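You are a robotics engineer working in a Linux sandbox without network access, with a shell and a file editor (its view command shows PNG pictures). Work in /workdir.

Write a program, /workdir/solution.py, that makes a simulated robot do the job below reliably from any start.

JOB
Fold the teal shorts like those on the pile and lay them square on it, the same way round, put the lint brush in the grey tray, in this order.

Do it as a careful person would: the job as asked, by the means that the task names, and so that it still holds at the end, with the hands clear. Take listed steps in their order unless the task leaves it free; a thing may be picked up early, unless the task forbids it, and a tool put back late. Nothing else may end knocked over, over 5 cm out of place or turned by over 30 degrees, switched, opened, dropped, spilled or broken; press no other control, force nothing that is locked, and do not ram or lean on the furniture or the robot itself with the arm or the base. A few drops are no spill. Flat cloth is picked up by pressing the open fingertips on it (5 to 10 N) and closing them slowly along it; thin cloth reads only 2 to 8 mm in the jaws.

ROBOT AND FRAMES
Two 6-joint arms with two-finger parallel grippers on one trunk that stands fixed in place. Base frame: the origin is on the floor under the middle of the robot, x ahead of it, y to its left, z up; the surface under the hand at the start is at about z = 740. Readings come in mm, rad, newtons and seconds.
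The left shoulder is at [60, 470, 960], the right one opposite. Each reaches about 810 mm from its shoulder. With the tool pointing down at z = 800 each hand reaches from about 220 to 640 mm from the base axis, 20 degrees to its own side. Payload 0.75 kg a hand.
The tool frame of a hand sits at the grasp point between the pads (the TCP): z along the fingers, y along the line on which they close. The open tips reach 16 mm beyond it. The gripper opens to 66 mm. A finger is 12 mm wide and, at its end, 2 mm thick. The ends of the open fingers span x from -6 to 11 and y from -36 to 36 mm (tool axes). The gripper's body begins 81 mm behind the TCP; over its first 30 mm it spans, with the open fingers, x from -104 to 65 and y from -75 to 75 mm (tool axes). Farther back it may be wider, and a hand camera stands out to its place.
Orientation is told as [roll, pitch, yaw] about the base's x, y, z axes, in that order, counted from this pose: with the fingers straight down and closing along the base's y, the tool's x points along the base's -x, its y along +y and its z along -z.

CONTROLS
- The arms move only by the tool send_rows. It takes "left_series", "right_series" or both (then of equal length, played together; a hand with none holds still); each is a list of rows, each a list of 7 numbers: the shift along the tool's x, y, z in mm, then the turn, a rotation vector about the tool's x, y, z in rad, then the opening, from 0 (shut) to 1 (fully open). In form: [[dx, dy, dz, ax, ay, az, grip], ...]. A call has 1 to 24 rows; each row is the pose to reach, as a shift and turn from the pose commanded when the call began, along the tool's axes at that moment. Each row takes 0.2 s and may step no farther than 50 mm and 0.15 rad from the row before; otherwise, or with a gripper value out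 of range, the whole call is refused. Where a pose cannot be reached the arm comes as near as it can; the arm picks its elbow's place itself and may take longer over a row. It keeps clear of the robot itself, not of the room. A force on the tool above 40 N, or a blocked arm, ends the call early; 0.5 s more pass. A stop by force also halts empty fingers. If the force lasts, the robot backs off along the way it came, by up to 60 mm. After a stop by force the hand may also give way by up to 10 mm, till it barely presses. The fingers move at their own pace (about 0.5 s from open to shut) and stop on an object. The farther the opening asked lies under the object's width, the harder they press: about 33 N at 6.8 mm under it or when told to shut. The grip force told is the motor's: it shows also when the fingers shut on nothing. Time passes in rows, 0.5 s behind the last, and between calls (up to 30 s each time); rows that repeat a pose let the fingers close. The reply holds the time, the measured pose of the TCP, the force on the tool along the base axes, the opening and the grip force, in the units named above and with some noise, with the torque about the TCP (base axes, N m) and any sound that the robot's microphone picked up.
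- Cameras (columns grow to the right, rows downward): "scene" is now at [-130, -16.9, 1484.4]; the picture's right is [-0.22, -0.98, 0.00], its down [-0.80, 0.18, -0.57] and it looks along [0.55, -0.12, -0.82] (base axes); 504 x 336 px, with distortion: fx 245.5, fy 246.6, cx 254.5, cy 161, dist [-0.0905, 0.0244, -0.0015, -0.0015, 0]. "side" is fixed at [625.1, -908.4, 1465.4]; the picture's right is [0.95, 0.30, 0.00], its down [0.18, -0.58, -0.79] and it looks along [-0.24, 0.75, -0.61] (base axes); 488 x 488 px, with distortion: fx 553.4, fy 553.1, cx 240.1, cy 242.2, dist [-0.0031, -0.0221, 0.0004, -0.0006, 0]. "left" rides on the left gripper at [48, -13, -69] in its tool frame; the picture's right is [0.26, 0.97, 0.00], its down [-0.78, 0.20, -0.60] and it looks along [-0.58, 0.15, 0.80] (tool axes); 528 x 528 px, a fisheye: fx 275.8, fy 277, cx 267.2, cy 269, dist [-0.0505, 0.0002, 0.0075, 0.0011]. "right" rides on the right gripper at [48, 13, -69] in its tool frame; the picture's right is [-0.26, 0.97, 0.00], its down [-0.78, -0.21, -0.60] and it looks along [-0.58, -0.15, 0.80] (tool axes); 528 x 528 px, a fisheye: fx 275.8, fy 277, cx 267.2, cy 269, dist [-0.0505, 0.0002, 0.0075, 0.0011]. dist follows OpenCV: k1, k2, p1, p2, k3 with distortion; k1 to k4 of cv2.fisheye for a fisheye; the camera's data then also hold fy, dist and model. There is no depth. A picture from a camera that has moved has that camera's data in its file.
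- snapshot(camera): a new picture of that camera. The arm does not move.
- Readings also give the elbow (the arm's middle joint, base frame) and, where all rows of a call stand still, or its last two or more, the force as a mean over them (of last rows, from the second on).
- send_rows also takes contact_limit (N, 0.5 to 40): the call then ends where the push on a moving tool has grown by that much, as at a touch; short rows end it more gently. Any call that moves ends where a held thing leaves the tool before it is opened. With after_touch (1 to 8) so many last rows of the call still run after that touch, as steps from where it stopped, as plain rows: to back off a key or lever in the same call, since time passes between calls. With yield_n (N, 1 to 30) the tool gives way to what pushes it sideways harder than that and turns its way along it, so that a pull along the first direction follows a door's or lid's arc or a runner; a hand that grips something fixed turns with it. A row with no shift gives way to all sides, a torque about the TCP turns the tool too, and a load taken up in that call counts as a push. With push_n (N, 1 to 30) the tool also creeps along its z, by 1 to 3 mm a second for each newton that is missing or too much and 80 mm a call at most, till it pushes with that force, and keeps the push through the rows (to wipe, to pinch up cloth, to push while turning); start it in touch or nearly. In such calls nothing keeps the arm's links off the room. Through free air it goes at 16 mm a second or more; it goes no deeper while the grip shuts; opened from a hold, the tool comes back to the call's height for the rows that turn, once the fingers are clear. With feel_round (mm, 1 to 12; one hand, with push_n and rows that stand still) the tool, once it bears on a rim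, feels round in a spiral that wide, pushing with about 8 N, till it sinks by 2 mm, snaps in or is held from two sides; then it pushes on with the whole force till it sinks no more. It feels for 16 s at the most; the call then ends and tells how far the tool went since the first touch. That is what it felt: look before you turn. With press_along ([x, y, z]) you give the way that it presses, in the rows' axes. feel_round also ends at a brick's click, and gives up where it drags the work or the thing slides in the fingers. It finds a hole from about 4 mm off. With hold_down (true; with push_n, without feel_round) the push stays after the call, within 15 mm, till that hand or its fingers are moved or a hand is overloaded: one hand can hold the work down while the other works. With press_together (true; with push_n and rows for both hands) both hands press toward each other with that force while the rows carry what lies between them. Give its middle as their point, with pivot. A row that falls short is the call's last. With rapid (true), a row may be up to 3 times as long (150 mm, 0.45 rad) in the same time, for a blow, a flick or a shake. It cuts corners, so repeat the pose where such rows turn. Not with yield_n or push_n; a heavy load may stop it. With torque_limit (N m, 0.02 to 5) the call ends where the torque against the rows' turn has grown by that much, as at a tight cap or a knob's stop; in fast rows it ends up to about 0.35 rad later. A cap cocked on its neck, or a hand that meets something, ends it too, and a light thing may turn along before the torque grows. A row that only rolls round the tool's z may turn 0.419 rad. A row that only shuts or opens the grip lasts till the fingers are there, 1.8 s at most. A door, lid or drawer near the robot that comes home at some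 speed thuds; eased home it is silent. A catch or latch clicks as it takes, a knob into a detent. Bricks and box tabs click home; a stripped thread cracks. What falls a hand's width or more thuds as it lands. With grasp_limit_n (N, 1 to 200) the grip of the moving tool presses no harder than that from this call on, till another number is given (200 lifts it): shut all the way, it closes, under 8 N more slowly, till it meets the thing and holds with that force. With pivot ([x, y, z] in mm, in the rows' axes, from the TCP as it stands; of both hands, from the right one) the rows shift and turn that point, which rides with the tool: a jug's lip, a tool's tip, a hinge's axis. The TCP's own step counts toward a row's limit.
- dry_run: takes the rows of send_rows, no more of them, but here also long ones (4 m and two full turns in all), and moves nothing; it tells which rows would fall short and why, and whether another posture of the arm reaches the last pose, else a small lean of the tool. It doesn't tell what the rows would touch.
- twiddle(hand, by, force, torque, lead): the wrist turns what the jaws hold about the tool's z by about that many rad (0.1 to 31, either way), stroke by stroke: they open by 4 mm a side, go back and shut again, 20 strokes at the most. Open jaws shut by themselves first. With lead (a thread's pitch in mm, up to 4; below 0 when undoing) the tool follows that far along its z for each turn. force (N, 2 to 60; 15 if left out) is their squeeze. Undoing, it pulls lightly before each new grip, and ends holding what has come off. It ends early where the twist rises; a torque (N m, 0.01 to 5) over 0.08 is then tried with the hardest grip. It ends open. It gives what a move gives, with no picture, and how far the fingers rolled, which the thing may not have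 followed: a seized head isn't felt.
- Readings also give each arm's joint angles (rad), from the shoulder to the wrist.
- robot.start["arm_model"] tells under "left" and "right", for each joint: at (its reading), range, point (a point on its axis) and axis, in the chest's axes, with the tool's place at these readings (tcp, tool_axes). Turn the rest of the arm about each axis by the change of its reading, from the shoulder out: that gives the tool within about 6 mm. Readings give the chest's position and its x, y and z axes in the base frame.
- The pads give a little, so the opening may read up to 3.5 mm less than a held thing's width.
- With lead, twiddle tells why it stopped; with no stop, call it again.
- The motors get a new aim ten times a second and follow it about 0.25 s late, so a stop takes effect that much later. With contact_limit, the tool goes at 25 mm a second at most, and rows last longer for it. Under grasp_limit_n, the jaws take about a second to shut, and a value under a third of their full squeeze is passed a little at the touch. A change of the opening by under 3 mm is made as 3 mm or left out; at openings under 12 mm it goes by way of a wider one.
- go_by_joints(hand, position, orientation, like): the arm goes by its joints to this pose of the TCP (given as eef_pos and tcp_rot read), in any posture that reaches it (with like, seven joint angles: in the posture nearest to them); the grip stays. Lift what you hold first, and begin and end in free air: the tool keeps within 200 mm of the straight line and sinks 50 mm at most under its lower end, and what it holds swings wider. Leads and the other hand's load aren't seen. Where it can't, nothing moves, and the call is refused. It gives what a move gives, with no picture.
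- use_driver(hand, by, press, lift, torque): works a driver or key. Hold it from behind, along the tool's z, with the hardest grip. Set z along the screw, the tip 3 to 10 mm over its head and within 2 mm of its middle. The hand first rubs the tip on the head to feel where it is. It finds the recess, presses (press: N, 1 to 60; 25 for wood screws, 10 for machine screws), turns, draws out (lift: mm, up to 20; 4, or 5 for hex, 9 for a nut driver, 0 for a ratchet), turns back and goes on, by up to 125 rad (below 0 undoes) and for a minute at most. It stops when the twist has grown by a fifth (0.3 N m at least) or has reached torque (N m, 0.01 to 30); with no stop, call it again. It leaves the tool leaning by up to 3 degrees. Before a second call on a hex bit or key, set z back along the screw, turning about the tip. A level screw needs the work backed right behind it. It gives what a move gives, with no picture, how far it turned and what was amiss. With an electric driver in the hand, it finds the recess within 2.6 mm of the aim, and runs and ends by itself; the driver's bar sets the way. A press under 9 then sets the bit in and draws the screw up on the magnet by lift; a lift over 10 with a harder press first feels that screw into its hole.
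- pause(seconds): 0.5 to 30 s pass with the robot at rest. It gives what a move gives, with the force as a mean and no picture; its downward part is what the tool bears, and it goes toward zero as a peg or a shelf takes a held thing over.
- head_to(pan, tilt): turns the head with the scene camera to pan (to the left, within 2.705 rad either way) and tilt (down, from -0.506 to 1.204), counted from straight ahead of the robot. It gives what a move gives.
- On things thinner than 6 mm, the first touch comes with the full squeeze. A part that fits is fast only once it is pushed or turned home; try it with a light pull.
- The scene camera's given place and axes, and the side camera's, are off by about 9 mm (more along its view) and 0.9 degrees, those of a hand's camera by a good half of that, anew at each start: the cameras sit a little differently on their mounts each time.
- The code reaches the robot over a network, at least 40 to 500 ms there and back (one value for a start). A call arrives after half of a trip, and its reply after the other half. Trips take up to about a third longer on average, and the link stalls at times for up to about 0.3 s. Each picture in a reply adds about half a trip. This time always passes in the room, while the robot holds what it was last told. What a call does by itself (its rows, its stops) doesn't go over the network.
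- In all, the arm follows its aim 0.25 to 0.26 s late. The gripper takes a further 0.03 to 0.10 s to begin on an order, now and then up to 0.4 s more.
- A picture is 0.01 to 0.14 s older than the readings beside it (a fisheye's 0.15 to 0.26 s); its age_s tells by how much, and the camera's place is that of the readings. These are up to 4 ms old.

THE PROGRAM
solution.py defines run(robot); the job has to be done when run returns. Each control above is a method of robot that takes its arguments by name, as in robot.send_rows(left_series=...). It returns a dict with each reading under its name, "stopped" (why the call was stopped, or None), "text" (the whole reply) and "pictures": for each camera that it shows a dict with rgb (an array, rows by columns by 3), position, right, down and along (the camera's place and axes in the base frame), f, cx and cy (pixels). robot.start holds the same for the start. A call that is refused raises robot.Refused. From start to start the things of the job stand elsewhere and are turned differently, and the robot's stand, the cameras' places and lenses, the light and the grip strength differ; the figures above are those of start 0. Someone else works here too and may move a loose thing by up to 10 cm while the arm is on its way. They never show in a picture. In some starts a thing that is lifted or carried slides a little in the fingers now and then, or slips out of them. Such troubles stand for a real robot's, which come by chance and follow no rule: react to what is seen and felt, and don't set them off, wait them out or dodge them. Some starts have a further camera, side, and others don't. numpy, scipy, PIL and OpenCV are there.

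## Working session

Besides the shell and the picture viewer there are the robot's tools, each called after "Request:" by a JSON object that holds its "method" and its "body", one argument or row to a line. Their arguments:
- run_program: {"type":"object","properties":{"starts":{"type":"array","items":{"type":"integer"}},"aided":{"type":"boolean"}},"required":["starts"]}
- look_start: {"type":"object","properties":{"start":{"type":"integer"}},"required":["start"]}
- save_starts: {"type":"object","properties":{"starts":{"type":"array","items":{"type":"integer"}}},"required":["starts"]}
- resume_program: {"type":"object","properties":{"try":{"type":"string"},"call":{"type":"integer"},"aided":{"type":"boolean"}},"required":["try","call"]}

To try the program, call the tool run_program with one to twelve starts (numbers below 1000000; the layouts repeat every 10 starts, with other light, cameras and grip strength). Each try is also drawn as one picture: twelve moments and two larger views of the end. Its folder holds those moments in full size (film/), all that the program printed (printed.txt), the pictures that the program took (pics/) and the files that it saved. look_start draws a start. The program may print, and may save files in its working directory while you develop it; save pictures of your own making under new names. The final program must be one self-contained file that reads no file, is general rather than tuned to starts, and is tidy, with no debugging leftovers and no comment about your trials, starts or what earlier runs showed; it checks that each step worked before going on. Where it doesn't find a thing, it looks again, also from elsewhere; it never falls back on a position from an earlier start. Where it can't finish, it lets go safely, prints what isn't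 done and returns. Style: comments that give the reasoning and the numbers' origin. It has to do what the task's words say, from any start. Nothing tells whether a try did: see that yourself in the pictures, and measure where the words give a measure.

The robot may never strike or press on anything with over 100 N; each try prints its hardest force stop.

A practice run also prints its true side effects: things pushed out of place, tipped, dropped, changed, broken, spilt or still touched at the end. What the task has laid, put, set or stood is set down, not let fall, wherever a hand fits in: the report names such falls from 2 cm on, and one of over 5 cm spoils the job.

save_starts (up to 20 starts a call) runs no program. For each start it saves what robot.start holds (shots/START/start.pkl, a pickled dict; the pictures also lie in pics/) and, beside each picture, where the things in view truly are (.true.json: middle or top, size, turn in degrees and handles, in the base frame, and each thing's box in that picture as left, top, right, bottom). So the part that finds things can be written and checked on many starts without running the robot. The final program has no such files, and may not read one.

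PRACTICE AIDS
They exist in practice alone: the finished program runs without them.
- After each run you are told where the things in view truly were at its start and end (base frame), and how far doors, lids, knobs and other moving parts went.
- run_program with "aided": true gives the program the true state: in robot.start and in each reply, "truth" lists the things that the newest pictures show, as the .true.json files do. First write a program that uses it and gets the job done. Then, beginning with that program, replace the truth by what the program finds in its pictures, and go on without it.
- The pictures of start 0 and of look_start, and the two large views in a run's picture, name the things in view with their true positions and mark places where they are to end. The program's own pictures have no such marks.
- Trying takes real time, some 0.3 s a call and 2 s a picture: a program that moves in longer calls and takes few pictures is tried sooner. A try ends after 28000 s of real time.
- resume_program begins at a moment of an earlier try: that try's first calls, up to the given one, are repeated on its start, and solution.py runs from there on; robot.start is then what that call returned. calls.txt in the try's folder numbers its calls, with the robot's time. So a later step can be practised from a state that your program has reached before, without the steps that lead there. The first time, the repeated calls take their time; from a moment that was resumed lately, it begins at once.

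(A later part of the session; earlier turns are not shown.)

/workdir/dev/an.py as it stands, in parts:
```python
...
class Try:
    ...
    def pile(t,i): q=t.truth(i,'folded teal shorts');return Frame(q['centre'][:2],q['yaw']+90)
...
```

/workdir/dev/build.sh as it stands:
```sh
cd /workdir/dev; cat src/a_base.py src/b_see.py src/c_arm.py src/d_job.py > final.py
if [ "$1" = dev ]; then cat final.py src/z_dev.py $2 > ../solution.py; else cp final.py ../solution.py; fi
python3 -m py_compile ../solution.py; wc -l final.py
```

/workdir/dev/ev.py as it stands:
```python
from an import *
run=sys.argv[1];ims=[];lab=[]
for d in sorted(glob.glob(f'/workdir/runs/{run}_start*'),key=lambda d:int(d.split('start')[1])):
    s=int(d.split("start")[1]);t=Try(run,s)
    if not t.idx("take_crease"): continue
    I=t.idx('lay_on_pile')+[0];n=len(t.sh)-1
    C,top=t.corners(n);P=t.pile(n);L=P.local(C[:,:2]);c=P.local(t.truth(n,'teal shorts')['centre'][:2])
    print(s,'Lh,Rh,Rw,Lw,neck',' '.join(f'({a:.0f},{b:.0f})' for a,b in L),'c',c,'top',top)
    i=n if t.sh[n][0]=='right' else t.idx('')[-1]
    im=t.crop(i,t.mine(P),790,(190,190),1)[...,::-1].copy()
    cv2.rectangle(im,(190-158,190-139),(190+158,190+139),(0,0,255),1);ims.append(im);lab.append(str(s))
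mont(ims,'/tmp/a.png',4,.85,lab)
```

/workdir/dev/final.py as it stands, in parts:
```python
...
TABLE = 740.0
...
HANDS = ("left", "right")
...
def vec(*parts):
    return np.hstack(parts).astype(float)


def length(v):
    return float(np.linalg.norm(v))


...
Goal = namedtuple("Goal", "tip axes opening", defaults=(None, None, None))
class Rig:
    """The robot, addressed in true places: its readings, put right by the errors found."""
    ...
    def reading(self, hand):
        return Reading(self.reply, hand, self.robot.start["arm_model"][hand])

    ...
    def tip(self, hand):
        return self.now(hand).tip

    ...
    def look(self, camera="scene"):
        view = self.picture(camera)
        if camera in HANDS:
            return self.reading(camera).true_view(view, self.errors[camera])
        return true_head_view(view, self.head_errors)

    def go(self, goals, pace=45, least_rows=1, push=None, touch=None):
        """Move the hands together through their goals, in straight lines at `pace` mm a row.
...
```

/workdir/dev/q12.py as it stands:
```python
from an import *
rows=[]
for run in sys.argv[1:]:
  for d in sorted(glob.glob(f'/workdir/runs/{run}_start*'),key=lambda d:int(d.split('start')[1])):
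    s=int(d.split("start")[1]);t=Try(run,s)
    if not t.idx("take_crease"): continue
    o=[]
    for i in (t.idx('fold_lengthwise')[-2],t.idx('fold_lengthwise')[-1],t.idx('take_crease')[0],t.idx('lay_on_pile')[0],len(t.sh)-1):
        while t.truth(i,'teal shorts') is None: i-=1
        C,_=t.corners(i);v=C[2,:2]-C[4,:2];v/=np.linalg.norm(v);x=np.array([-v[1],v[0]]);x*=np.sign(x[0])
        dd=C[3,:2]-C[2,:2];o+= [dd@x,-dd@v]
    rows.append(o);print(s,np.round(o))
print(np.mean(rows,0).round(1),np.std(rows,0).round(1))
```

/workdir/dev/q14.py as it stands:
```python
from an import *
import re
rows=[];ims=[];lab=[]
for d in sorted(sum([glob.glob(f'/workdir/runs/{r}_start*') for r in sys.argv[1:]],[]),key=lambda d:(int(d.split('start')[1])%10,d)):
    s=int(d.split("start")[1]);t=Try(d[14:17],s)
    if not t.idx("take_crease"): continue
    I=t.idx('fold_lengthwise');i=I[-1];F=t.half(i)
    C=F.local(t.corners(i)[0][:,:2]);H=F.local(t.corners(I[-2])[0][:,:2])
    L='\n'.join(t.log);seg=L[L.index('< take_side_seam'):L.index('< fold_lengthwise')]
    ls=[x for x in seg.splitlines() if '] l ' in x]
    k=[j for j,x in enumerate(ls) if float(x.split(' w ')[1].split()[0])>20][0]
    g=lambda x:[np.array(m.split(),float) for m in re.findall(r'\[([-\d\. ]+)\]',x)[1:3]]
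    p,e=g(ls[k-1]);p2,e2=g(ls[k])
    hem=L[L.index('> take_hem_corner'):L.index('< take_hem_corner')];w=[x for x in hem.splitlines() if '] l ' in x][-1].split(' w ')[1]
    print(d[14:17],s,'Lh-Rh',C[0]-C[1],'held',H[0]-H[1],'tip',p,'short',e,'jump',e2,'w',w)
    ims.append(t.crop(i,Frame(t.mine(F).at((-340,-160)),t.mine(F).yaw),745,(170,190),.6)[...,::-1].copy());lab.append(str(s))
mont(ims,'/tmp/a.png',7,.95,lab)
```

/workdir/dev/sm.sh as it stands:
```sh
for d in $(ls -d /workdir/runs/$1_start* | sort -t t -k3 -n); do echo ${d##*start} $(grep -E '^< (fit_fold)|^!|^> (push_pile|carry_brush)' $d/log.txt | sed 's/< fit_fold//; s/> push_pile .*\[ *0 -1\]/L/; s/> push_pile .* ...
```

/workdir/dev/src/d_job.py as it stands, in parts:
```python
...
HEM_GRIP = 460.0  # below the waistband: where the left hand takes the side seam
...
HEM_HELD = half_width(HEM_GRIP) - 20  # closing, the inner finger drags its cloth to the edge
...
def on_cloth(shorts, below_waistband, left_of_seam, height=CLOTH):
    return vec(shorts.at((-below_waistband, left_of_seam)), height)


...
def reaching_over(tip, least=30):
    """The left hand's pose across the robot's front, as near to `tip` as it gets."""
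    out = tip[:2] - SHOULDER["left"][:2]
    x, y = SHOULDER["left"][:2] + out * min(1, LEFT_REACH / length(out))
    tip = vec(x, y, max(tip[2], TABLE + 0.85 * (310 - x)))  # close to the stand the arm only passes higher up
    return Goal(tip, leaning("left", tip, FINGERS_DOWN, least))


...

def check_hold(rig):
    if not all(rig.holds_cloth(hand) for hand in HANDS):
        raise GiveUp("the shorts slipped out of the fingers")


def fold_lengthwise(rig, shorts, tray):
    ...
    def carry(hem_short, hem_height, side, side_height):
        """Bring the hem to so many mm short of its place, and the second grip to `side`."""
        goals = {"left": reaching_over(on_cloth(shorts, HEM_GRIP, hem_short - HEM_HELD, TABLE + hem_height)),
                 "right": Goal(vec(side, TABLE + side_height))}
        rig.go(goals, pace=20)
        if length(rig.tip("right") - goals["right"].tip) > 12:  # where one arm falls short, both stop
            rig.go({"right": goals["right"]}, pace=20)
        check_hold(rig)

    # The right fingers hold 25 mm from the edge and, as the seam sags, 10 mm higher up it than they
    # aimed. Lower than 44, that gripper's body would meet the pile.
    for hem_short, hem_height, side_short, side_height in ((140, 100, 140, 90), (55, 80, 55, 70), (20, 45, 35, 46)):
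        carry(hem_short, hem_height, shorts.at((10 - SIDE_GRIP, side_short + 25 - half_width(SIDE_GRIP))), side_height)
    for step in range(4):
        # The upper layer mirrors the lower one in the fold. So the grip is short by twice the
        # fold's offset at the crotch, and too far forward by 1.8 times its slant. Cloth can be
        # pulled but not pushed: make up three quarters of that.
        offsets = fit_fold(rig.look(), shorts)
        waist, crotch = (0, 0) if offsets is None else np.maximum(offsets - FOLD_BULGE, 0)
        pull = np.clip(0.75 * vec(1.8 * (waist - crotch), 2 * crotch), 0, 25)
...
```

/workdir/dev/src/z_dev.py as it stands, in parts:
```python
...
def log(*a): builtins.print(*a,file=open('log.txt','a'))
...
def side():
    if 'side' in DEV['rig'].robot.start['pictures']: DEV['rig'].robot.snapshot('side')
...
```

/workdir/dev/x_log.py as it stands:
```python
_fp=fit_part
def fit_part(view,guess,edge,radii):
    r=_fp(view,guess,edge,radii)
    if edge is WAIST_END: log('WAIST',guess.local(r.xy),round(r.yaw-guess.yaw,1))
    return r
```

View /tmp/a.png

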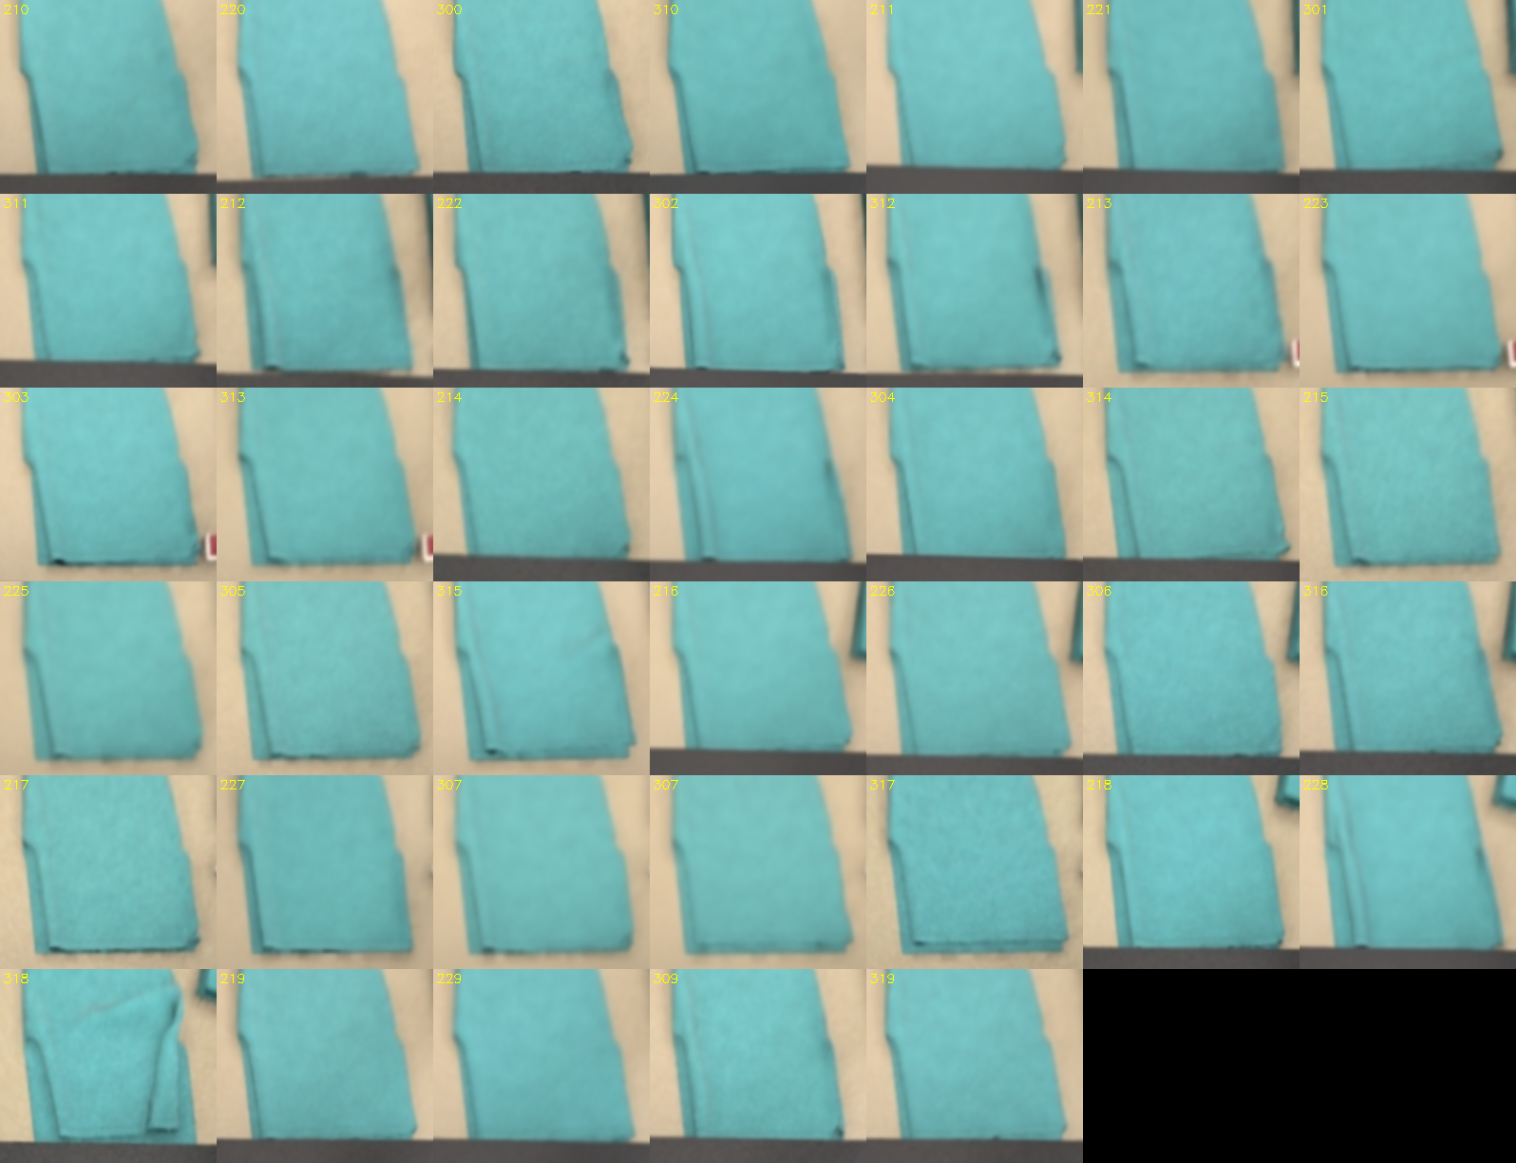

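```bash
cd /workdir/dev; grep -n "" ../runs/031_start318/calls.txt | sed -n '52,72p' | cut -c1-220; cat x_228.py
```

```text
52:52 65.1 s send_rows
53:53 66.0 s send_rows
54:54 67.2 s send_rows
55:55 68.4 s send_rows
56:56 69.8 s send_rows
57:57 70.6 s send_rows
58:58 70.7 s snapshot
59:59 70.8 s snapshot
60:60 72.9 s send_rows
61:61 73.7 s send_rows
62:62 75.3 s send_rows
63:63 76.3 s send_rows
64:64 77.3 s send_rows
65:65 77.4 s snapshot
66:66 78.3 s send_rows
67:67 78.4 s snapshot
68:68 79.4 s send_rows
69:69 81.6 s send_rows
70:70 85.9 s send_rows
71:71 86.0 s snapshot
72:72 86.2 s snapshot
ERR={'left': [-2.342397665106402, 0.8024474192832527, -1.026306239874353, 4.881076813632214, 1.6355235859624346, 1.7934219500941357, 0.047098974661294556, -0.2772795141753046, 0.06469724243385035, 3.917215881957572, -5.722382727023919, -7.625497760742899, 2.7730509073285337, -0.14676645297385355, 7.4997543956410535], 'right': [-0.055003558093786355, 0.5322198468568401, -0.3097696470572137, -1.2183300281443177, -1.2672253342142141, -6.532556547133277, 0.09808207140817045, -0.545354430046668, -0.15582299904448185, 1.9301539391096236, 2.291634511959601, -5.229895876089697, -4.116749726623809, 2.3678089471129984, 4.65324739293158]}
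def run(robot):
    rig=Rig(robot);rig.errors={h:vec(ERR[h]) for h in HANDS};rig.opening['left']=42
    z=rig.tip('left')[2]
    for k in range(9):
        try: rig.go({'left':Goal(vec(rig.tip('left')[:2],rig.tip('left')[2]-1.7))},least_rows=3)
        except Stopped: pass
        log('   T',rig.reply['left_ft_torque'],rig.reply['left_eef_pos'],rig.reply['left_tcp_rot'])
        if rig.reply['left_contact_force'][2]>16: break
    rig.look('left');side()
```

```bash
cd /workdir/dev; cat > x_318.py <<'EOF'
def run(robot):
    rig=Rig(robot);rig.opening=dict.fromkeys(HANDS,0)
    r=rig.reading('left');log(r.tcp,rig.reply['left_joint angles'],rig.reply['right_joint angles'],rig.reply['right_eef_pos'],rig.reply['left_tcp_rot'],rig.reply['right_tcp_rot'])
    log(robot.start['arm_model']['left']['range'] if 'arm_model' in robot.start else '')
    for d in ((0,0,0),(0,-10,0),(0,-20,0),(0,-40,0),(20,-40,0),(-20,-40,0),(0,-40,20),(0,-40,40),(0,20,0),(20,0,0)):
        o=robot.dry_run(left_series=[vec(vec(d)@r.axes,0,0,0,0).tolist()]);log(d,o['text'][:400])
    side();rig.look()
EOF
sh build.sh dev x_318.py
```

```text
1195 final.py
```

Request:
{"method": "resume_program", "body": {
  "try": "031_start318",
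  "call": 64,
  "aided": true
}}

```text
start 318: the program ran to its end; ended at 78 s after 11 calls; force stops 0; side effects: spare pair is still touched; picture: runs/032_start318/film.png
truly, at the start (base frame, mm): teal shorts middle [453.0, 110.0, 743.0], its own corners (two of the hem, then the upper outer ends) [[215.0, 427.0, 746.0], [215.0, -207.0, 746.0], [695.0, -88.0, 747.0], [694.0, 305.0, 751.0]], the middle of its top edge [695.0, 110.0, 742.0], 100% lying open; lint brush middle [285.0, -400.0, 751.0], turned -69.0 degrees; spare tray top [408.0, 530.0, 744.0], turned -116.0 degrees; grey tray middle [408.0, 530.0, 754.0], turned -116.0 degrees; folded teal shorts middle [577.0, -376.0, 764.0], turned -99.0 degrees; folded teal shorts middle [571.0, -369.0, 748.0], turned -101.0 degrees
truly, at the end (base frame, mm): teal shorts middle [446.0, -29.0, 751.0], its own corners (two of the hem, then the upper outer ends) [[216.0, -127.0, 804.0], [216.0, -204.0, 743.0], [685.0, -76.0, 743.0], [671.0, -98.0, 749.0]], the middle of its top edge [682.0, 95.0, 765.0], 50% lying open; lint brush middle [285.0, -400.0, 751.0], turned -69.0 degrees; spare tray top [408.0, 530.0, 744.0], turned -116.0 degrees; folded teal shorts middle [571.0, -369.0, 748.0], turned -101.0 degrees; folded teal shorts middle [577.0, -376.0, 764.0], turned -99.0 degrees
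```

```bash
cd /workdir/dev; cat ../runs/032_start318/log.txt | cut -c1-520; ls ../runs/032_start318/pics
```

```text
[ 215.7 -136.   834. ] [1.328, 0.771, 0.0, 1.241, -0.052, 0.59, 1.26] [0.496, 0.632, 0.0, 1.857, 1.525, 0.686, -0.539] [436.9, -122.5, 802.2] [-0.504, -0.204, -0.051] [0.881, 0.103, -0.206]
[[-3.05433, 3.05433], [-1.81514, 1.22173], [0.0, 0.0], [0.03491, 3.10669], [-3.05433, 3.05433], [-1.8326, 2.19911], [-3.05433, 3.05433]]
(0, 0, 0) every row is in reach
(0, -10, 0) left hand would fall short: row 1 (row 1: the arm would meet the robot's body; short by 10.0 mm and 0.0 rad; no clear posture reaches the last pose from here)
(0, -20, 0) left hand would fall short: row 1 (row 1: the arm would meet the robot's body; short by 20.0 mm and 0.0 rad; no clear posture reaches the last pose from here)
(0, -40, 0) left hand would fall short: row 1 (row 1: the arm would meet the robot's body; short by 40.0 mm and 0.0 rad; no clear posture reaches the last pose from here)
(20, -40, 0) every row is in reach
(-20, -40, 0) left hand would fall short: row 1 (row 1: the arm would meet the robot's body; short by 45.0 mm and 0.0 rad; no clear posture reaches the last pose from here)
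(0, -40, 20) every row is in reach
(0, -40, 40) every row is in reach
(0, 20, 0) every row is in reach
(20, 0, 0) every row is in reach
   #0 SH [[216,-127,804],[216,-204,743],[685,-76,743],[671,-98,749]] n[682,95,765] top829 B(285,-400,751,-69,t0) P(571,-369,-11) P(577,-376,-9)
089_scene.json
089_scene.png
```

View /workdir/runs/032_start318/film.png

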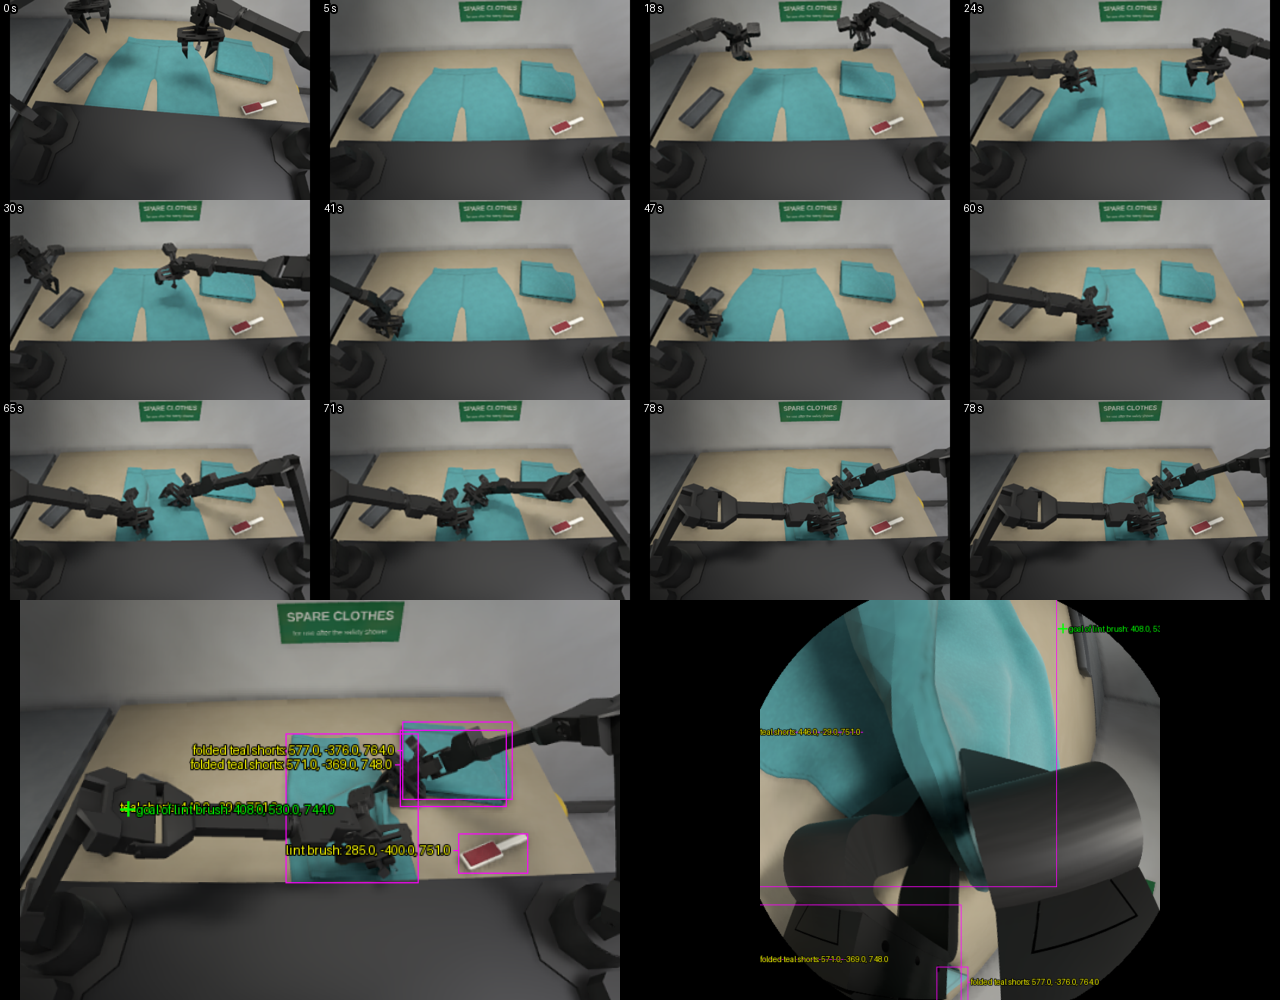

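```bash
cd /workdir/dev; python3 - <<'EOF'
p='src/d_job.py'; s=open(p).read()
old=s[s.index('        goals = {"left": reaching_over(on_cloth(shorts, HEM_GRIP, hem_short'):s.index("        check_hold(rig)\n\n    # The right fingers hold")]
new='''        left = reaching_over(on_cloth(shorts, HEM_GRIP - 10, hem_short - HEM_HELD, TABLE + hem_height))
        right = Goal(vec(side, TABLE + side_height))
        rig.go({"left": left, "right": right}, pace=20)
        if rig.tip("left")[1] > left.tip[1] + 12:  # too near the stand after all: pass higher up
            rig.go({"left": Goal(left.tip + (10, 0, 15), left.axes)}, pace=20)
        if length(rig.tip("right") - right.tip) > 12:  # where one arm falls short, both stop
            rig.go({"right": right}, pace=20)
'''
s=s.replace(old,new)
s=s.replace("""    # The right fingers hold 25 mm from the edge and, as the seam sags, 10 mm higher up it than they
    # aimed. Lower than 44, that gripper's body would meet the pile.
""","""    # The right fingers hold 25 mm from the edge, and both hands 10 mm nearer to the waistband than
    # they aimed (measured). Lower than 44, the right gripper's body would meet the pile.
""")
open(p,'w').write(s)
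EOF
sh build.sh dev x_log.py
```

```text
1197 final.py
```

Request:
{"method": "run_program", "body": {
  "starts": [318,320,321,322,323,324,325,326,327,328,329,332],
  "aided": true
}}

```text
start 318: the program ran to its end; ended at 318 s after 223 calls; force stops 0; side effects: none; picture: runs/033_start318/film.png
truly, at the start (base frame, mm): teal shorts middle [453.0, 110.0, 743.0], its own corners (two of the hem, then the upper outer ends) [[215.0, 427.0, 746.0], [215.0, -207.0, 746.0], [695.0, -88.0, 747.0], [694.0, 305.0, 751.0]], the middle of its top edge [695.0, 110.0, 742.0], 100% lying open; lint brush middle [285.0, -400.0, 751.0], turned -69.0 degrees; spare tray top [408.0, 530.0, 744.0], turned -116.0 degrees; grey tray middle [408.0, 530.0, 754.0], turned -116.0 degrees; folded teal shorts middle [577.0, -376.0, 764.0], turned -99.0 degrees; folded teal shorts middle [571.0, -369.0, 748.0], turned -101.0 degrees
truly, at the end (base frame, mm): teal shorts middle [549.0, -338.0, 780.0], its own corners (two of the hem, then the upper outer ends) [[583.0, -508.0, 773.0], [615.0, -509.0, 777.0], [702.0, -397.0, 775.0], [687.0, -421.0, 781.0]], the middle of its top edge [714.0, -229.0, 794.0], 33% lying open; lint brush middle [408.0, 526.0, 755.0], turned 156.0 degrees; spare tray top [408.0, 530.0, 744.0], turned -116.0 degrees; grey tray middle [408.0, 530.0, 754.0], turned -116.0 degrees; folded teal shorts middle [574.0, -360.0, 764.0], turned -93.0 degrees

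start 320: the program ran to its end; ended at 303 s after 200 calls; force stops 0; side effects: none; picture: runs/033_start320/film.png
truly, at the start (base frame, mm): teal shorts middle [503.0, -40.0, 743.0], its own corners (two of the hem, then the upper outer ends) [[265.0, 277.0, 746.0], [265.0, -357.0, 746.0], [744.0, -239.0, 747.0], [744.0, 154.0, 751.0]], the middle of its top edge [745.0, -40.0, 742.0], 100% lying open; lint brush middle [282.0, -457.0, 751.0], turned -87.0 degrees; spare tray top [545.0, 351.0, 744.0], turned -80.0 degrees; grey tray middle [545.0, 351.0, 754.0], turned -80.0 degrees
truly, at the end (base frame, mm): teal shorts middle [546.0, -527.0, 781.0], its own corners (two of the hem, then the upper outer ends) [[584.0, -684.0, 773.0], [658.0, -681.0, 779.0], [717.0, -550.0, 775.0], [706.0, -553.0, 792.0]], the middle of its top edge [677.0, -366.0, 791.0], 33% lying open; lint brush middle [556.0, 359.0, 755.0], turned -173.0 degrees; spare tray top [540.0, 358.0, 744.0], turned -82.0 degrees; flow valve middle [110.0, 740.0, 761.0], turned 0.0 degrees; folded teal shorts middle [570.0, -539.0, 764.0], turned -80.0 degrees; flow valve middle [60.0, 740.0, 761.0], turned 0.0 degrees; folded teal shorts middle [563.0, -535.0, 748.0], turned -83.0 degrees; valve block middle [60.0, 740.0, 747.0], turned 0.0 degrees; flow valve middle [10.0, 740.0, 761.0], turned 0.0 degrees; red cartridge middle [120.0, 890.0, 781.0], turned 0.0 degrees; grey tray middle [540.0, 358.0, 754.0], turned -82.0 degrees; blue cartridge middle [70.0, 890.0, 781.0], turned 0.0 degrees

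start 321: the program ran to its end; ended at 296 s after 185 calls; force stops 0; side effects: none; picture: runs/033_start321/film.png
truly, at the start (base frame, mm): teal shorts middle [453.0, 110.0, 743.0], its own corners (two of the hem, then the upper outer ends) [[215.0, 427.0, 746.0], [215.0, -207.0, 746.0], [694.0, -89.0, 747.0], [694.0, 304.0, 751.0]], the middle of its top edge [695.0, 110.0, 742.0], 100% lying open; lint brush middle [264.0, -344.0, 751.0], turned -124.0 degrees; spare tray top [380.0, 541.0, 744.0], turned -61.0 degrees; grey tray middle [380.0, 541.0, 754.0], turned -61.0 degrees
truly, at the end (base frame, mm): teal shorts middle [510.0, -338.0, 781.0], its own corners (two of the hem, then the upper outer ends) [[580.0, -502.0, 774.0], [624.0, -483.0, 776.0], [679.0, -354.0, 774.0], [668.0, -372.0, 785.0]], the middle of its top edge [637.0, -179.0, 793.0], 33% lying open; lint brush middle [388.0, 522.0, 755.0], turned -150.0 degrees; spare tray top [376.0, 530.0, 744.0], turned -61.0 degrees; grey tray middle [376.0, 530.0, 754.0], turned -61.0 degrees; folded teal shorts middle [531.0, -363.0, 764.0], turned -80.0 degrees; folded teal shorts middle [524.0, -359.0, 748.0], turned -83.0 degrees

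start 322: the program ran to its end; ended at 378 s after 210 calls; force stops 0; side effects: none; picture: runs/033_start322/film.png
truly, at the start (base frame, mm): teal shorts middle [453.0, 10.0, 743.0], its own corners (two of the hem, then the upper outer ends) [[215.0, 327.0, 746.0], [215.0, -307.0, 746.0], [694.0, -189.0, 747.0], [694.0, 204.0, 751.0]], the middle of its top edge [695.0, 10.0, 742.0], 100% lying open; lint brush middle [245.0, -437.0, 751.0], turned -101.0 degrees; spare tray top [333.0, 407.0, 744.0], turned -78.0 degrees; grey tray middle [333.0, 407.0, 754.0], turned -78.0 degrees
truly, at the end (base frame, mm): teal shorts middle [444.0, -477.0, 781.0], its own corners (two of the hem, then the upper outer ends) [[479.0, -641.0, 761.0], [533.0, -640.0, 775.0], [622.0, -497.0, 775.0], [608.0, -508.0, 798.0]], the middle of its top edge [582.0, -318.0, 795.0], 34% lying open; lint brush middle [336.0, 413.0, 755.0], turned -168.0 degrees; spare tray top [333.0, 407.0, 744.0], turned -78.0 degrees; grey tray middle [333.0, 407.0, 754.0], turned -78.0 degrees; folded teal shorts middle [481.0, -483.0, 764.0], turned -81.0 degrees; folded teal shorts middle [475.0, -479.0, 748.0], turned -84.0 degrees

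start 323: the program ran to its end; ended at 282 s after 195 calls; force stops 0; side effects: none; picture: runs/033_start323/film.png
truly, at the start (base frame, mm): teal shorts middle [503.0, 60.0, 743.0], its own corners (two of the hem, then the upper outer ends) [[265.0, 377.0, 746.0], [265.0, -257.0, 746.0], [744.0, -139.0, 747.0], [744.0, 254.0, 751.0]], the middle of its top edge [745.0, 60.0, 742.0], 100% lying open; lint brush middle [298.0, -362.0, 751.0], turned -84.0 degrees; spare tray top [609.0, 457.0, 744.0], turned -57.0 degrees
truly, at the end (base frame, mm): teal shorts middle [582.0, -444.0, 781.0], its own corners (two of the hem, then the upper outer ends) [[660.0, -590.0, 773.0], [699.0, -587.0, 778.0], [751.0, -453.0, 774.0], [744.0, -475.0, 781.0]], the middle of its top edge [703.0, -285.0, 796.0], 32% lying open; lint brush middle [613.0, 457.0, 755.0], turned -147.0 degrees; spare tray top [609.0, 457.0, 744.0], turned -57.0 degrees; folded teal shorts middle [606.0, -456.0, 764.0], turned -76.0 degrees; folded teal shorts middle [598.0, -452.0, 748.0], turned -78.0 degrees; grey tray middle [609.0, 457.0, 754.0], turned -57.0 degrees

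start 324: the program ran to its end; ended at 358 s after 206 calls; force stops 0; side effects: none; picture: runs/033_start324/film.png
truly, at the start (base frame, mm): teal shorts middle [453.0, 110.0, 743.0], its own corners (two of the hem, then the upper outer ends) [[215.0, 427.0, 746.0], [215.0, -207.0, 746.0], [694.0, -89.0, 747.0], [694.0, 304.0, 751.0]], the middle of its top edge [695.0, 110.0, 742.0], 100% lying open; lint brush middle [282.0, -419.0, 751.0], turned -90.0 degrees; spare tray top [467.0, 529.0, 744.0], turned -90.0 degrees; grey tray middle [467.0, 529.0, 754.0], turned -90.0 degrees
truly, at the end (base frame, mm): teal shorts middle [540.0, -404.0, 781.0], its own corners (two of the hem, then the upper outer ends) [[619.0, -556.0, 774.0], [653.0, -552.0, 773.0], [710.0, -411.0, 772.0], [703.0, -420.0, 796.0]], the middle of its top edge [656.0, -232.0, 791.0], 33% lying open; lint brush middle [470.0, 526.0, 755.0], turned -179.0 degrees; spare tray top [467.0, 529.0, 744.0], turned -90.0 degrees; grey tray middle [467.0, 529.0, 754.0], turned -90.0 degrees; folded teal shorts middle [561.0, -416.0, 764.0], turned -76.0 degrees; folded teal shorts middle [553.0, -411.0, 748.0], turned -77.0 degrees

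start 325: the program ran to its end; ended at 324 s after 215 calls; force stops 0; side effects: none; picture: runs/033_start325/film.png
truly, at the start (base frame, mm): teal shorts middle [503.0, 60.0, 743.0], its own corners (two of the hem, then the upper outer ends) [[265.0, 377.0, 746.0], [265.0, -257.0, 746.0], [744.0, -139.0, 747.0], [744.0, 254.0, 751.0]], the middle of its top edge [745.0, 60.0, 742.0], 100% lying open; lint brush middle [354.0, -441.0, 751.0], turned -128.0 degrees; spare tray top [560.0, 508.0, 744.0], turned -60.0 degrees; folded teal shorts middle [638.0, -439.0, 764.0], turned -78.0 degrees; folded teal shorts middle [631.0, -435.0, 748.0], turned -81.0 degrees; grey tray middle [560.0, 508.0, 754.0], turned -60.0 degrees
truly, at the end (base frame, mm): teal shorts middle [599.0, -430.0, 781.0], its own corners (two of the hem, then the upper outer ends) [[676.0, -586.0, 773.0], [716.0, -582.0, 777.0], [772.0, -425.0, 774.0], [762.0, -446.0, 783.0]], the middle of its top edge [711.0, -258.0, 796.0], 33% lying open; lint brush middle [568.0, 506.0, 755.0], turned -150.0 degrees; spare tray top [560.0, 508.0, 744.0], turned -60.0 degrees; grey tray middle [560.0, 508.0, 754.0], turned -60.0 degrees; flow valve middle [60.0, 840.0, 761.0], turned 0.0 degrees; valve block middle [60.0, 840.0, 747.0], turned 0.0 degrees

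start 326: the program ran to its end; ended at 345 s after 212 calls; force stops 0; side effects: none; picture: runs/033_start326/film.png
truly, at the start (base frame, mm): teal shorts middle [453.0, 60.0, 743.0], its own corners (two of the hem, then the upper outer ends) [[215.0, 377.0, 746.0], [215.0, -257.0, 746.0], [694.0, -139.0, 747.0], [694.0, 254.0, 751.0]], the middle of its top edge [695.0, 60.0, 742.0], 100% lying open; lint brush middle [250.0, -435.0, 751.0], turned -86.0 degrees; spare tray top [540.0, 489.0, 744.0], turned -68.0 degrees; folded teal shorts middle [500.0, -438.0, 764.0], turned -95.0 degrees; folded teal shorts middle [494.0, -432.0, 748.0], turned -98.0 degrees; grey tray middle [540.0, 489.0, 754.0], turned -68.0 degrees
truly, at the end (base frame, mm): teal shorts middle [470.0, -419.0, 782.0], its own corners (two of the hem, then the upper outer ends) [[506.0, -575.0, 773.0], [554.0, -587.0, 776.0], [631.0, -463.0, 773.0], [622.0, -472.0, 793.0]], the middle of its top edge [617.0, -279.0, 793.0], 32% lying open; lint brush middle [560.0, 494.0, 755.0], turned -158.0 degrees; spare tray top [540.0, 489.0, 744.0], turned -68.0 degrees; folded teal shorts middle [487.0, -437.0, 764.0], turned -90.0 degrees; folded teal shorts middle [481.0, -432.0, 748.0], turned -92.0 degrees; grey tray middle [540.0, 489.0, 754.0], turned -68.0 degrees; flow valve middle [60.0, 840.0, 761.0], turned 0.0 degrees

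start 327: the program ran to its end; ended at 333 s after 216 calls; force stops 0; side effects: none; picture: runs/033_start327/film.png
truly, at the start (base frame, mm): teal shorts middle [503.0, 110.0, 743.0], its own corners (two of the hem, then the upper outer ends) [[265.0, 427.0, 746.0], [265.0, -207.0, 746.0], [744.0, -89.0, 747.0], [744.0, 304.0, 751.0]], the middle of its top edge [745.0, 110.0, 742.0], 100% lying open; lint brush middle [387.0, -326.0, 751.0], turned -112.0 degrees; spare tray top [441.0, 556.0, 744.0], turned -104.0 degrees; grey tray middle [441.0, 556.0, 754.0], turned -104.0 degrees
truly, at the end (base frame, mm): teal shorts middle [585.0, -384.0, 781.0], its own corners (two of the hem, then the upper outer ends) [[657.0, -547.0, 771.0], [698.0, -540.0, 776.0], [753.0, -401.0, 776.0], [745.0, -407.0, 790.0]], the middle of its top edge [709.0, -220.0, 790.0], 32% lying open; lint brush middle [447.0, 556.0, 755.0], turned 164.0 degrees; spare tray top [441.0, 556.0, 744.0], turned -104.0 degrees; grey tray middle [441.0, 556.0, 754.0], turned -104.0 degrees

start 328: the program ran to its end; ended at 419 s after 260 calls; force stops 0; side effects: none; picture: runs/033_start328/film.png
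truly, at the start (base frame, mm): teal shorts middle [453.0, 110.0, 743.0], its own corners (two of the hem, then the upper outer ends) [[215.0, 427.0, 746.0], [215.0, -207.0, 746.0], [694.0, -89.0, 747.0], [694.0, 304.0, 751.0]], the middle of its top edge [695.0, 110.0, 742.0], 100% lying open; lint brush middle [285.0, -400.0, 751.0], turned -69.0 degrees; spare tray top [408.0, 530.0, 744.0], turned -116.0 degrees; grey tray middle [408.0, 530.0, 754.0], turned -116.0 degrees
truly, at the end (base frame, mm): teal shorts middle [545.0, -341.0, 781.0], its own corners (two of the hem, then the upper outer ends) [[570.0, -519.0, 766.0], [609.0, -521.0, 776.0], [701.0, -404.0, 776.0], [700.0, -400.0, 790.0]], the middle of its top edge [709.0, -212.0, 788.0], 32% lying open; lint brush middle [416.0, 526.0, 755.0], turned 154.0 degrees; spare tray top [408.0, 530.0, 744.0], turned -116.0 degrees; grey tray middle [408.0, 530.0, 754.0], turned -116.0 degrees

start 329: the program ran to its end; ended at 356 s after 213 calls; force stops 0; side effects: none; picture: runs/033_start329/film.png
truly, at the start (base frame, mm): teal shorts middle [453.0, 10.0, 743.0], its own corners (two of the hem, then the upper outer ends) [[215.0, 327.0, 746.0], [215.0, -307.0, 746.0], [694.0, -189.0, 747.0], [694.0, 204.0, 751.0]], the middle of its top edge [695.0, 10.0, 742.0], 100% lying open; lint brush middle [284.0, -496.0, 751.0], turned -77.0 degrees; spare tray top [377.0, 450.0, 744.0], turned -90.0 degrees; grey tray middle [377.0, 450.0, 754.0], turned -90.0 degrees; folded teal shorts middle [572.0, -498.0, 764.0], turned -78.0 degrees; folded teal shorts middle [565.0, -494.0, 748.0], turned -80.0 degrees
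truly, at the end (base frame, mm): teal shorts middle [531.0, -476.0, 781.0], its own corners (two of the hem, then the upper outer ends) [[618.0, -609.0, 774.0], [647.0, -630.0, 775.0], [698.0, -495.0, 774.0], [690.0, -493.0, 790.0]], the middle of its top edge [646.0, -309.0, 788.0], 32% lying open; lint brush middle [396.0, 450.0, 755.0], turned 180.0 degrees; spare tray top [377.0, 450.0, 744.0], turned -90.0 degrees; grey tray middle [377.0, 450.0, 754.0], turned -90.0 degrees; folded teal shorts middle [555.0, -495.0, 764.0], turned -75.0 degrees; folded teal shorts middle [548.0, -493.0, 748.0], turned -77.0 degrees; valve block middle [10.0, 790.0, 747.0], turned 0.0 degrees

start 332: the program ran to its end; ended at 353 s after 209 calls; force stops 0; side effects: none; picture: runs/033_start332/film.png
truly, at the start (base frame, mm): teal shorts middle [453.0, 10.0, 743.0], its own corners (two of the hem, then the upper outer ends) [[215.0, 327.0, 746.0], [215.0, -307.0, 746.0], [694.0, -189.0, 747.0], [694.0, 204.0, 751.0]], the middle of its top edge [695.0, 10.0, 742.0], 100% lying open; lint brush middle [245.0, -437.0, 751.0], turned -101.0 degrees; spare tray top [333.0, 407.0, 744.0], turned -78.0 degrees; grey tray middle [333.0, 407.0, 754.0], turned -78.0 degrees
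truly, at the end (base frame, mm): teal shorts middle [444.0, -470.0, 781.0], its own corners (two of the hem, then the upper outer ends) [[502.0, -638.0, 761.0], [555.0, -629.0, 774.0], [615.0, -484.0, 777.0], [607.0, -487.0, 793.0]], the middle of its top edge [569.0, -301.0, 789.0], 33% lying open; lint brush middle [344.0, 404.0, 755.0], turned -167.0 degrees; spare tray top [333.0, 407.0, 744.0], turned -78.0 degrees; grey tray middle [333.0, 407.0, 754.0], turned -78.0 degrees; folded teal shorts middle [473.0, -484.0, 764.0], turned -78.0 degrees; folded teal shorts middle [466.0, -482.0, 748.0], turned -81.0 degrees; flow valve middle [60.0, 790.0, 761.0], turned 0.0 degrees
```

```bash
cd /workdir/dev; python3 q14.py 033; cp /tmp/a.png /tmp/b.png; python3 ev.py 033; python3 q12.py 033 | tail -1; sh sm.sh 033; cat ../runs/033_start*/printed.txt
```

```text
033 320 Lh-Rh [14. -5.] held [ 5. 35.] tip [ 230. -251.  810.] short [ 3. -1.  0.] jump [-19.  -7.   1.] w 3.6 21.9 
033 321 Lh-Rh [20. -3.] held [14. 30.] tip [ 230. -186.  805.] short [-2.  1. -2.] jump [-6. -3.  1.] w 2.3 33.2 
033 322 Lh-Rh [7. 7.] held [-7. 43.] tip [ 249. -260.  802.] short [ 5. -3.  6.] jump [ 2.  1. -3.] w 2.2 30.6 
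033 332 Lh-Rh [15. -3.] held [-5. 42.] tip [ 259. -250.  793.] short [10.  5.  1.] jump [-35.  -8.  -2.] w 3.0 22.0 
033 323 Lh-Rh [13. -2.] held [13. 27.] tip [ 293. -227.  776.] short [ 8. -0.  1.] jump [-24.  -7.  -3.] w 2.5 30.0 
033 324 Lh-Rh [26. -6.] held [ 9. 27.] tip [ 237. -180.  800.] short [ 0.  2. -2.] jump [ 2. -0.  0.] w 2.0 32.9 
033 325 Lh-Rh [30. -4.] held [13. 29.] tip [ 300. -229.  778.] short [8. 1. 3.] jump [-20.  -7.  -1.] w 2.5 25.6 
033 326 Lh-Rh [21. -0.] held [ 9. 33.] tip [ 243. -219.  806.] short [ 4. -1.  6.] jump [ 2. -0. -0.] w 2.6 24.0 
033 327 Lh-Rh [8. 3.] held [-3. 37.] tip [ 300. -170.  774.] short [ 5.  2. -1.] jump [-13.  -5.  -1.] w 2.3 30.0 
033 318 Lh-Rh [30. -6.] held [ 8. 31.] tip [ 236. -175.  805.] short [ 6.  1. -2.] jump [-22.  -7.  -0.] w 3.0 32.7 
033 328 Lh-Rh [20.  7.] held [11. 43.] tip [ 238. -176.  801.] short [ 3.  2. -2.] jump [-9. -3.  1.] w 2.3 32.3 
033 329 Lh-Rh [10. 16.] held [ 7. 53.] tip [ 238. -260.  806.] short [ 6.  0. -0.] jump [-22.  -6.   2.] w 2.1 33.2 
318 Lh,Rh,Rw,Lw,neck (17,-147) (49,-147) (130,-30) (116,-55) (133,138) c [-26.  21.] top 799.0
320 Lh,Rh,Rw,Lw,neck (-11,-145) (62,-155) (143,-36) (132,-37) (135,152) c [-22.  16.] top 807.0
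321 Lh,Rh,Rw,Lw,neck (24,-145) (71,-134) (147,-17) (133,-33) (136,163) c [-16.  28.] top 808.0
322 Lh,Rh,Rw,Lw,neck (-27,-156) (27,-163) (137,-36) (122,-45) (126,147) c [-36.  12.] top 809.0
323 Lh,Rh,Rw,Lw,neck (20,-143) (59,-150) (141,-32) (129,-52) (135,142) c [-20.  17.] top 810.0
324 Lh,Rh,Rw,Lw,neck (22,-150) (56,-154) (146,-31) (137,-38) (137,156) c [-17.  17.] top 806.0
325 Lh,Rh,Rw,Lw,neck (7,-151) (46,-158) (143,-22) (128,-40) (131,155) c [-24.  20.] top 809.0
326 Lh,Rh,Rw,Lw,neck (19,-138) (67,-150) (144,-26) (135,-35) (130,158) c [-17.  18.] top 804.0
327 Lh,Rh,Rw,Lw,neck (20,-156) (61,-156) (137,-27) (129,-32) (122,159) c [-26.  16.] top 805.0
328 Lh,Rh,Rw,Lw,neck (12,-159) (51,-158) (135,-35) (133,-31) (129,157) c [-25.  17.] top 807.0
329 Lh,Rh,Rw,Lw,neck (31,-126) (54,-154) (138,-37) (131,-33) (136,156) c [-18.  25.] top 804.0
332 Lh,Rh,Rw,Lw,neck (-4,-157) (50,-159) (139,-30) (130,-31) (132,159) c [-25.  20.] top 813.0
[ -1.   4.  -2.   1.  -2.   2.  -7.  -3. -11.  -8.] [3. 4. 3. 7. 3. 7. 3. 6. 4. 9.]
318 [108.4 103.7] [94. 98.9] [ -9.9 -12. ] [-10.7 -15.5] [-13.3 0.4] [-5.1 -8.6] L Br N Bl l6.4/26 r7.8/22
320 [94.1 95.1] [-1.4 -6.5] [-10.3 -22. ] [-13.4 -10. ] [-11.8 -5.6] L L N Br Bl l7.6/19 r10.8/21
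321 [106.3 106.6] [ 95.3 100.4] [ -3.4 -10.9] [-11.2 -20.3] [-11. -13.6] [-15.6 -7.7] L Br Bl l6.9/22 r6.8/28
322 [88.8 99.4] [-10.9 -13.5] [-11.5 -16.8] [-10.9 -8.3] [-6.5 -4.7] L L Br Bl l5.2/32 r8.1/27
323 [98.6 98.6] [94.9 97.2] [-5.7 -6.4] [ -9.1 -14. ] [-4.5 -4.4] [-12.1 -4.3] L L N Br Bl l7.0/18 r7.4/25
324 [92.1 98.4] [ -4.6 -11.7] [ -9.2 -16.7] [ -6.7 -12.7] [-9.9 -7.9] L Br N L Bl l7.0/20 r7.5/28
325 [89.6 94.9] [-8.2 -6.3] [-11.6 -14.4] [-9.4 -6.9] Br [-10.9 -3.6] L N L Br Bl l7.7/16 r7.0/18
326 [84.2 97.2] [ -9.5 -12.1] [-13.3 -19.6] [-11.4 -10.2] [-12.4 -7.1] L L Br N Bl l8.1/13 r7.5/18
327 [81.9 87.3] [-11.4 -10.2] [-12.2 -11.9] [-12.2 -6.2] Br [-11.9 -2.5] L N L Br Bl l7.2/22 r7.4/21
328 [103.8 104.1] [ 96.7 100.9] [ 92.3 100.2] [-9.4 -8.7] [-11.2 -11.8] [-8.8 -7.9] [-11.9 -3.4] L N Br Bl Br Bl l7.2/26 r8.3/23
329 [92.7 97.6] [-4.3 -4. ] [-10.2 -8.9] [-17.4 -10. ] [-15.4 -1.7] L L N Br Bl l8.3/13 r8.3/21
332 [84.2 89.4] [-8.2 -7.2] [-11.3 -18.3] [-16.2 -8.4] [-14.9 -6.2] L L Br Bl l7.5/15 r8.1/21
```

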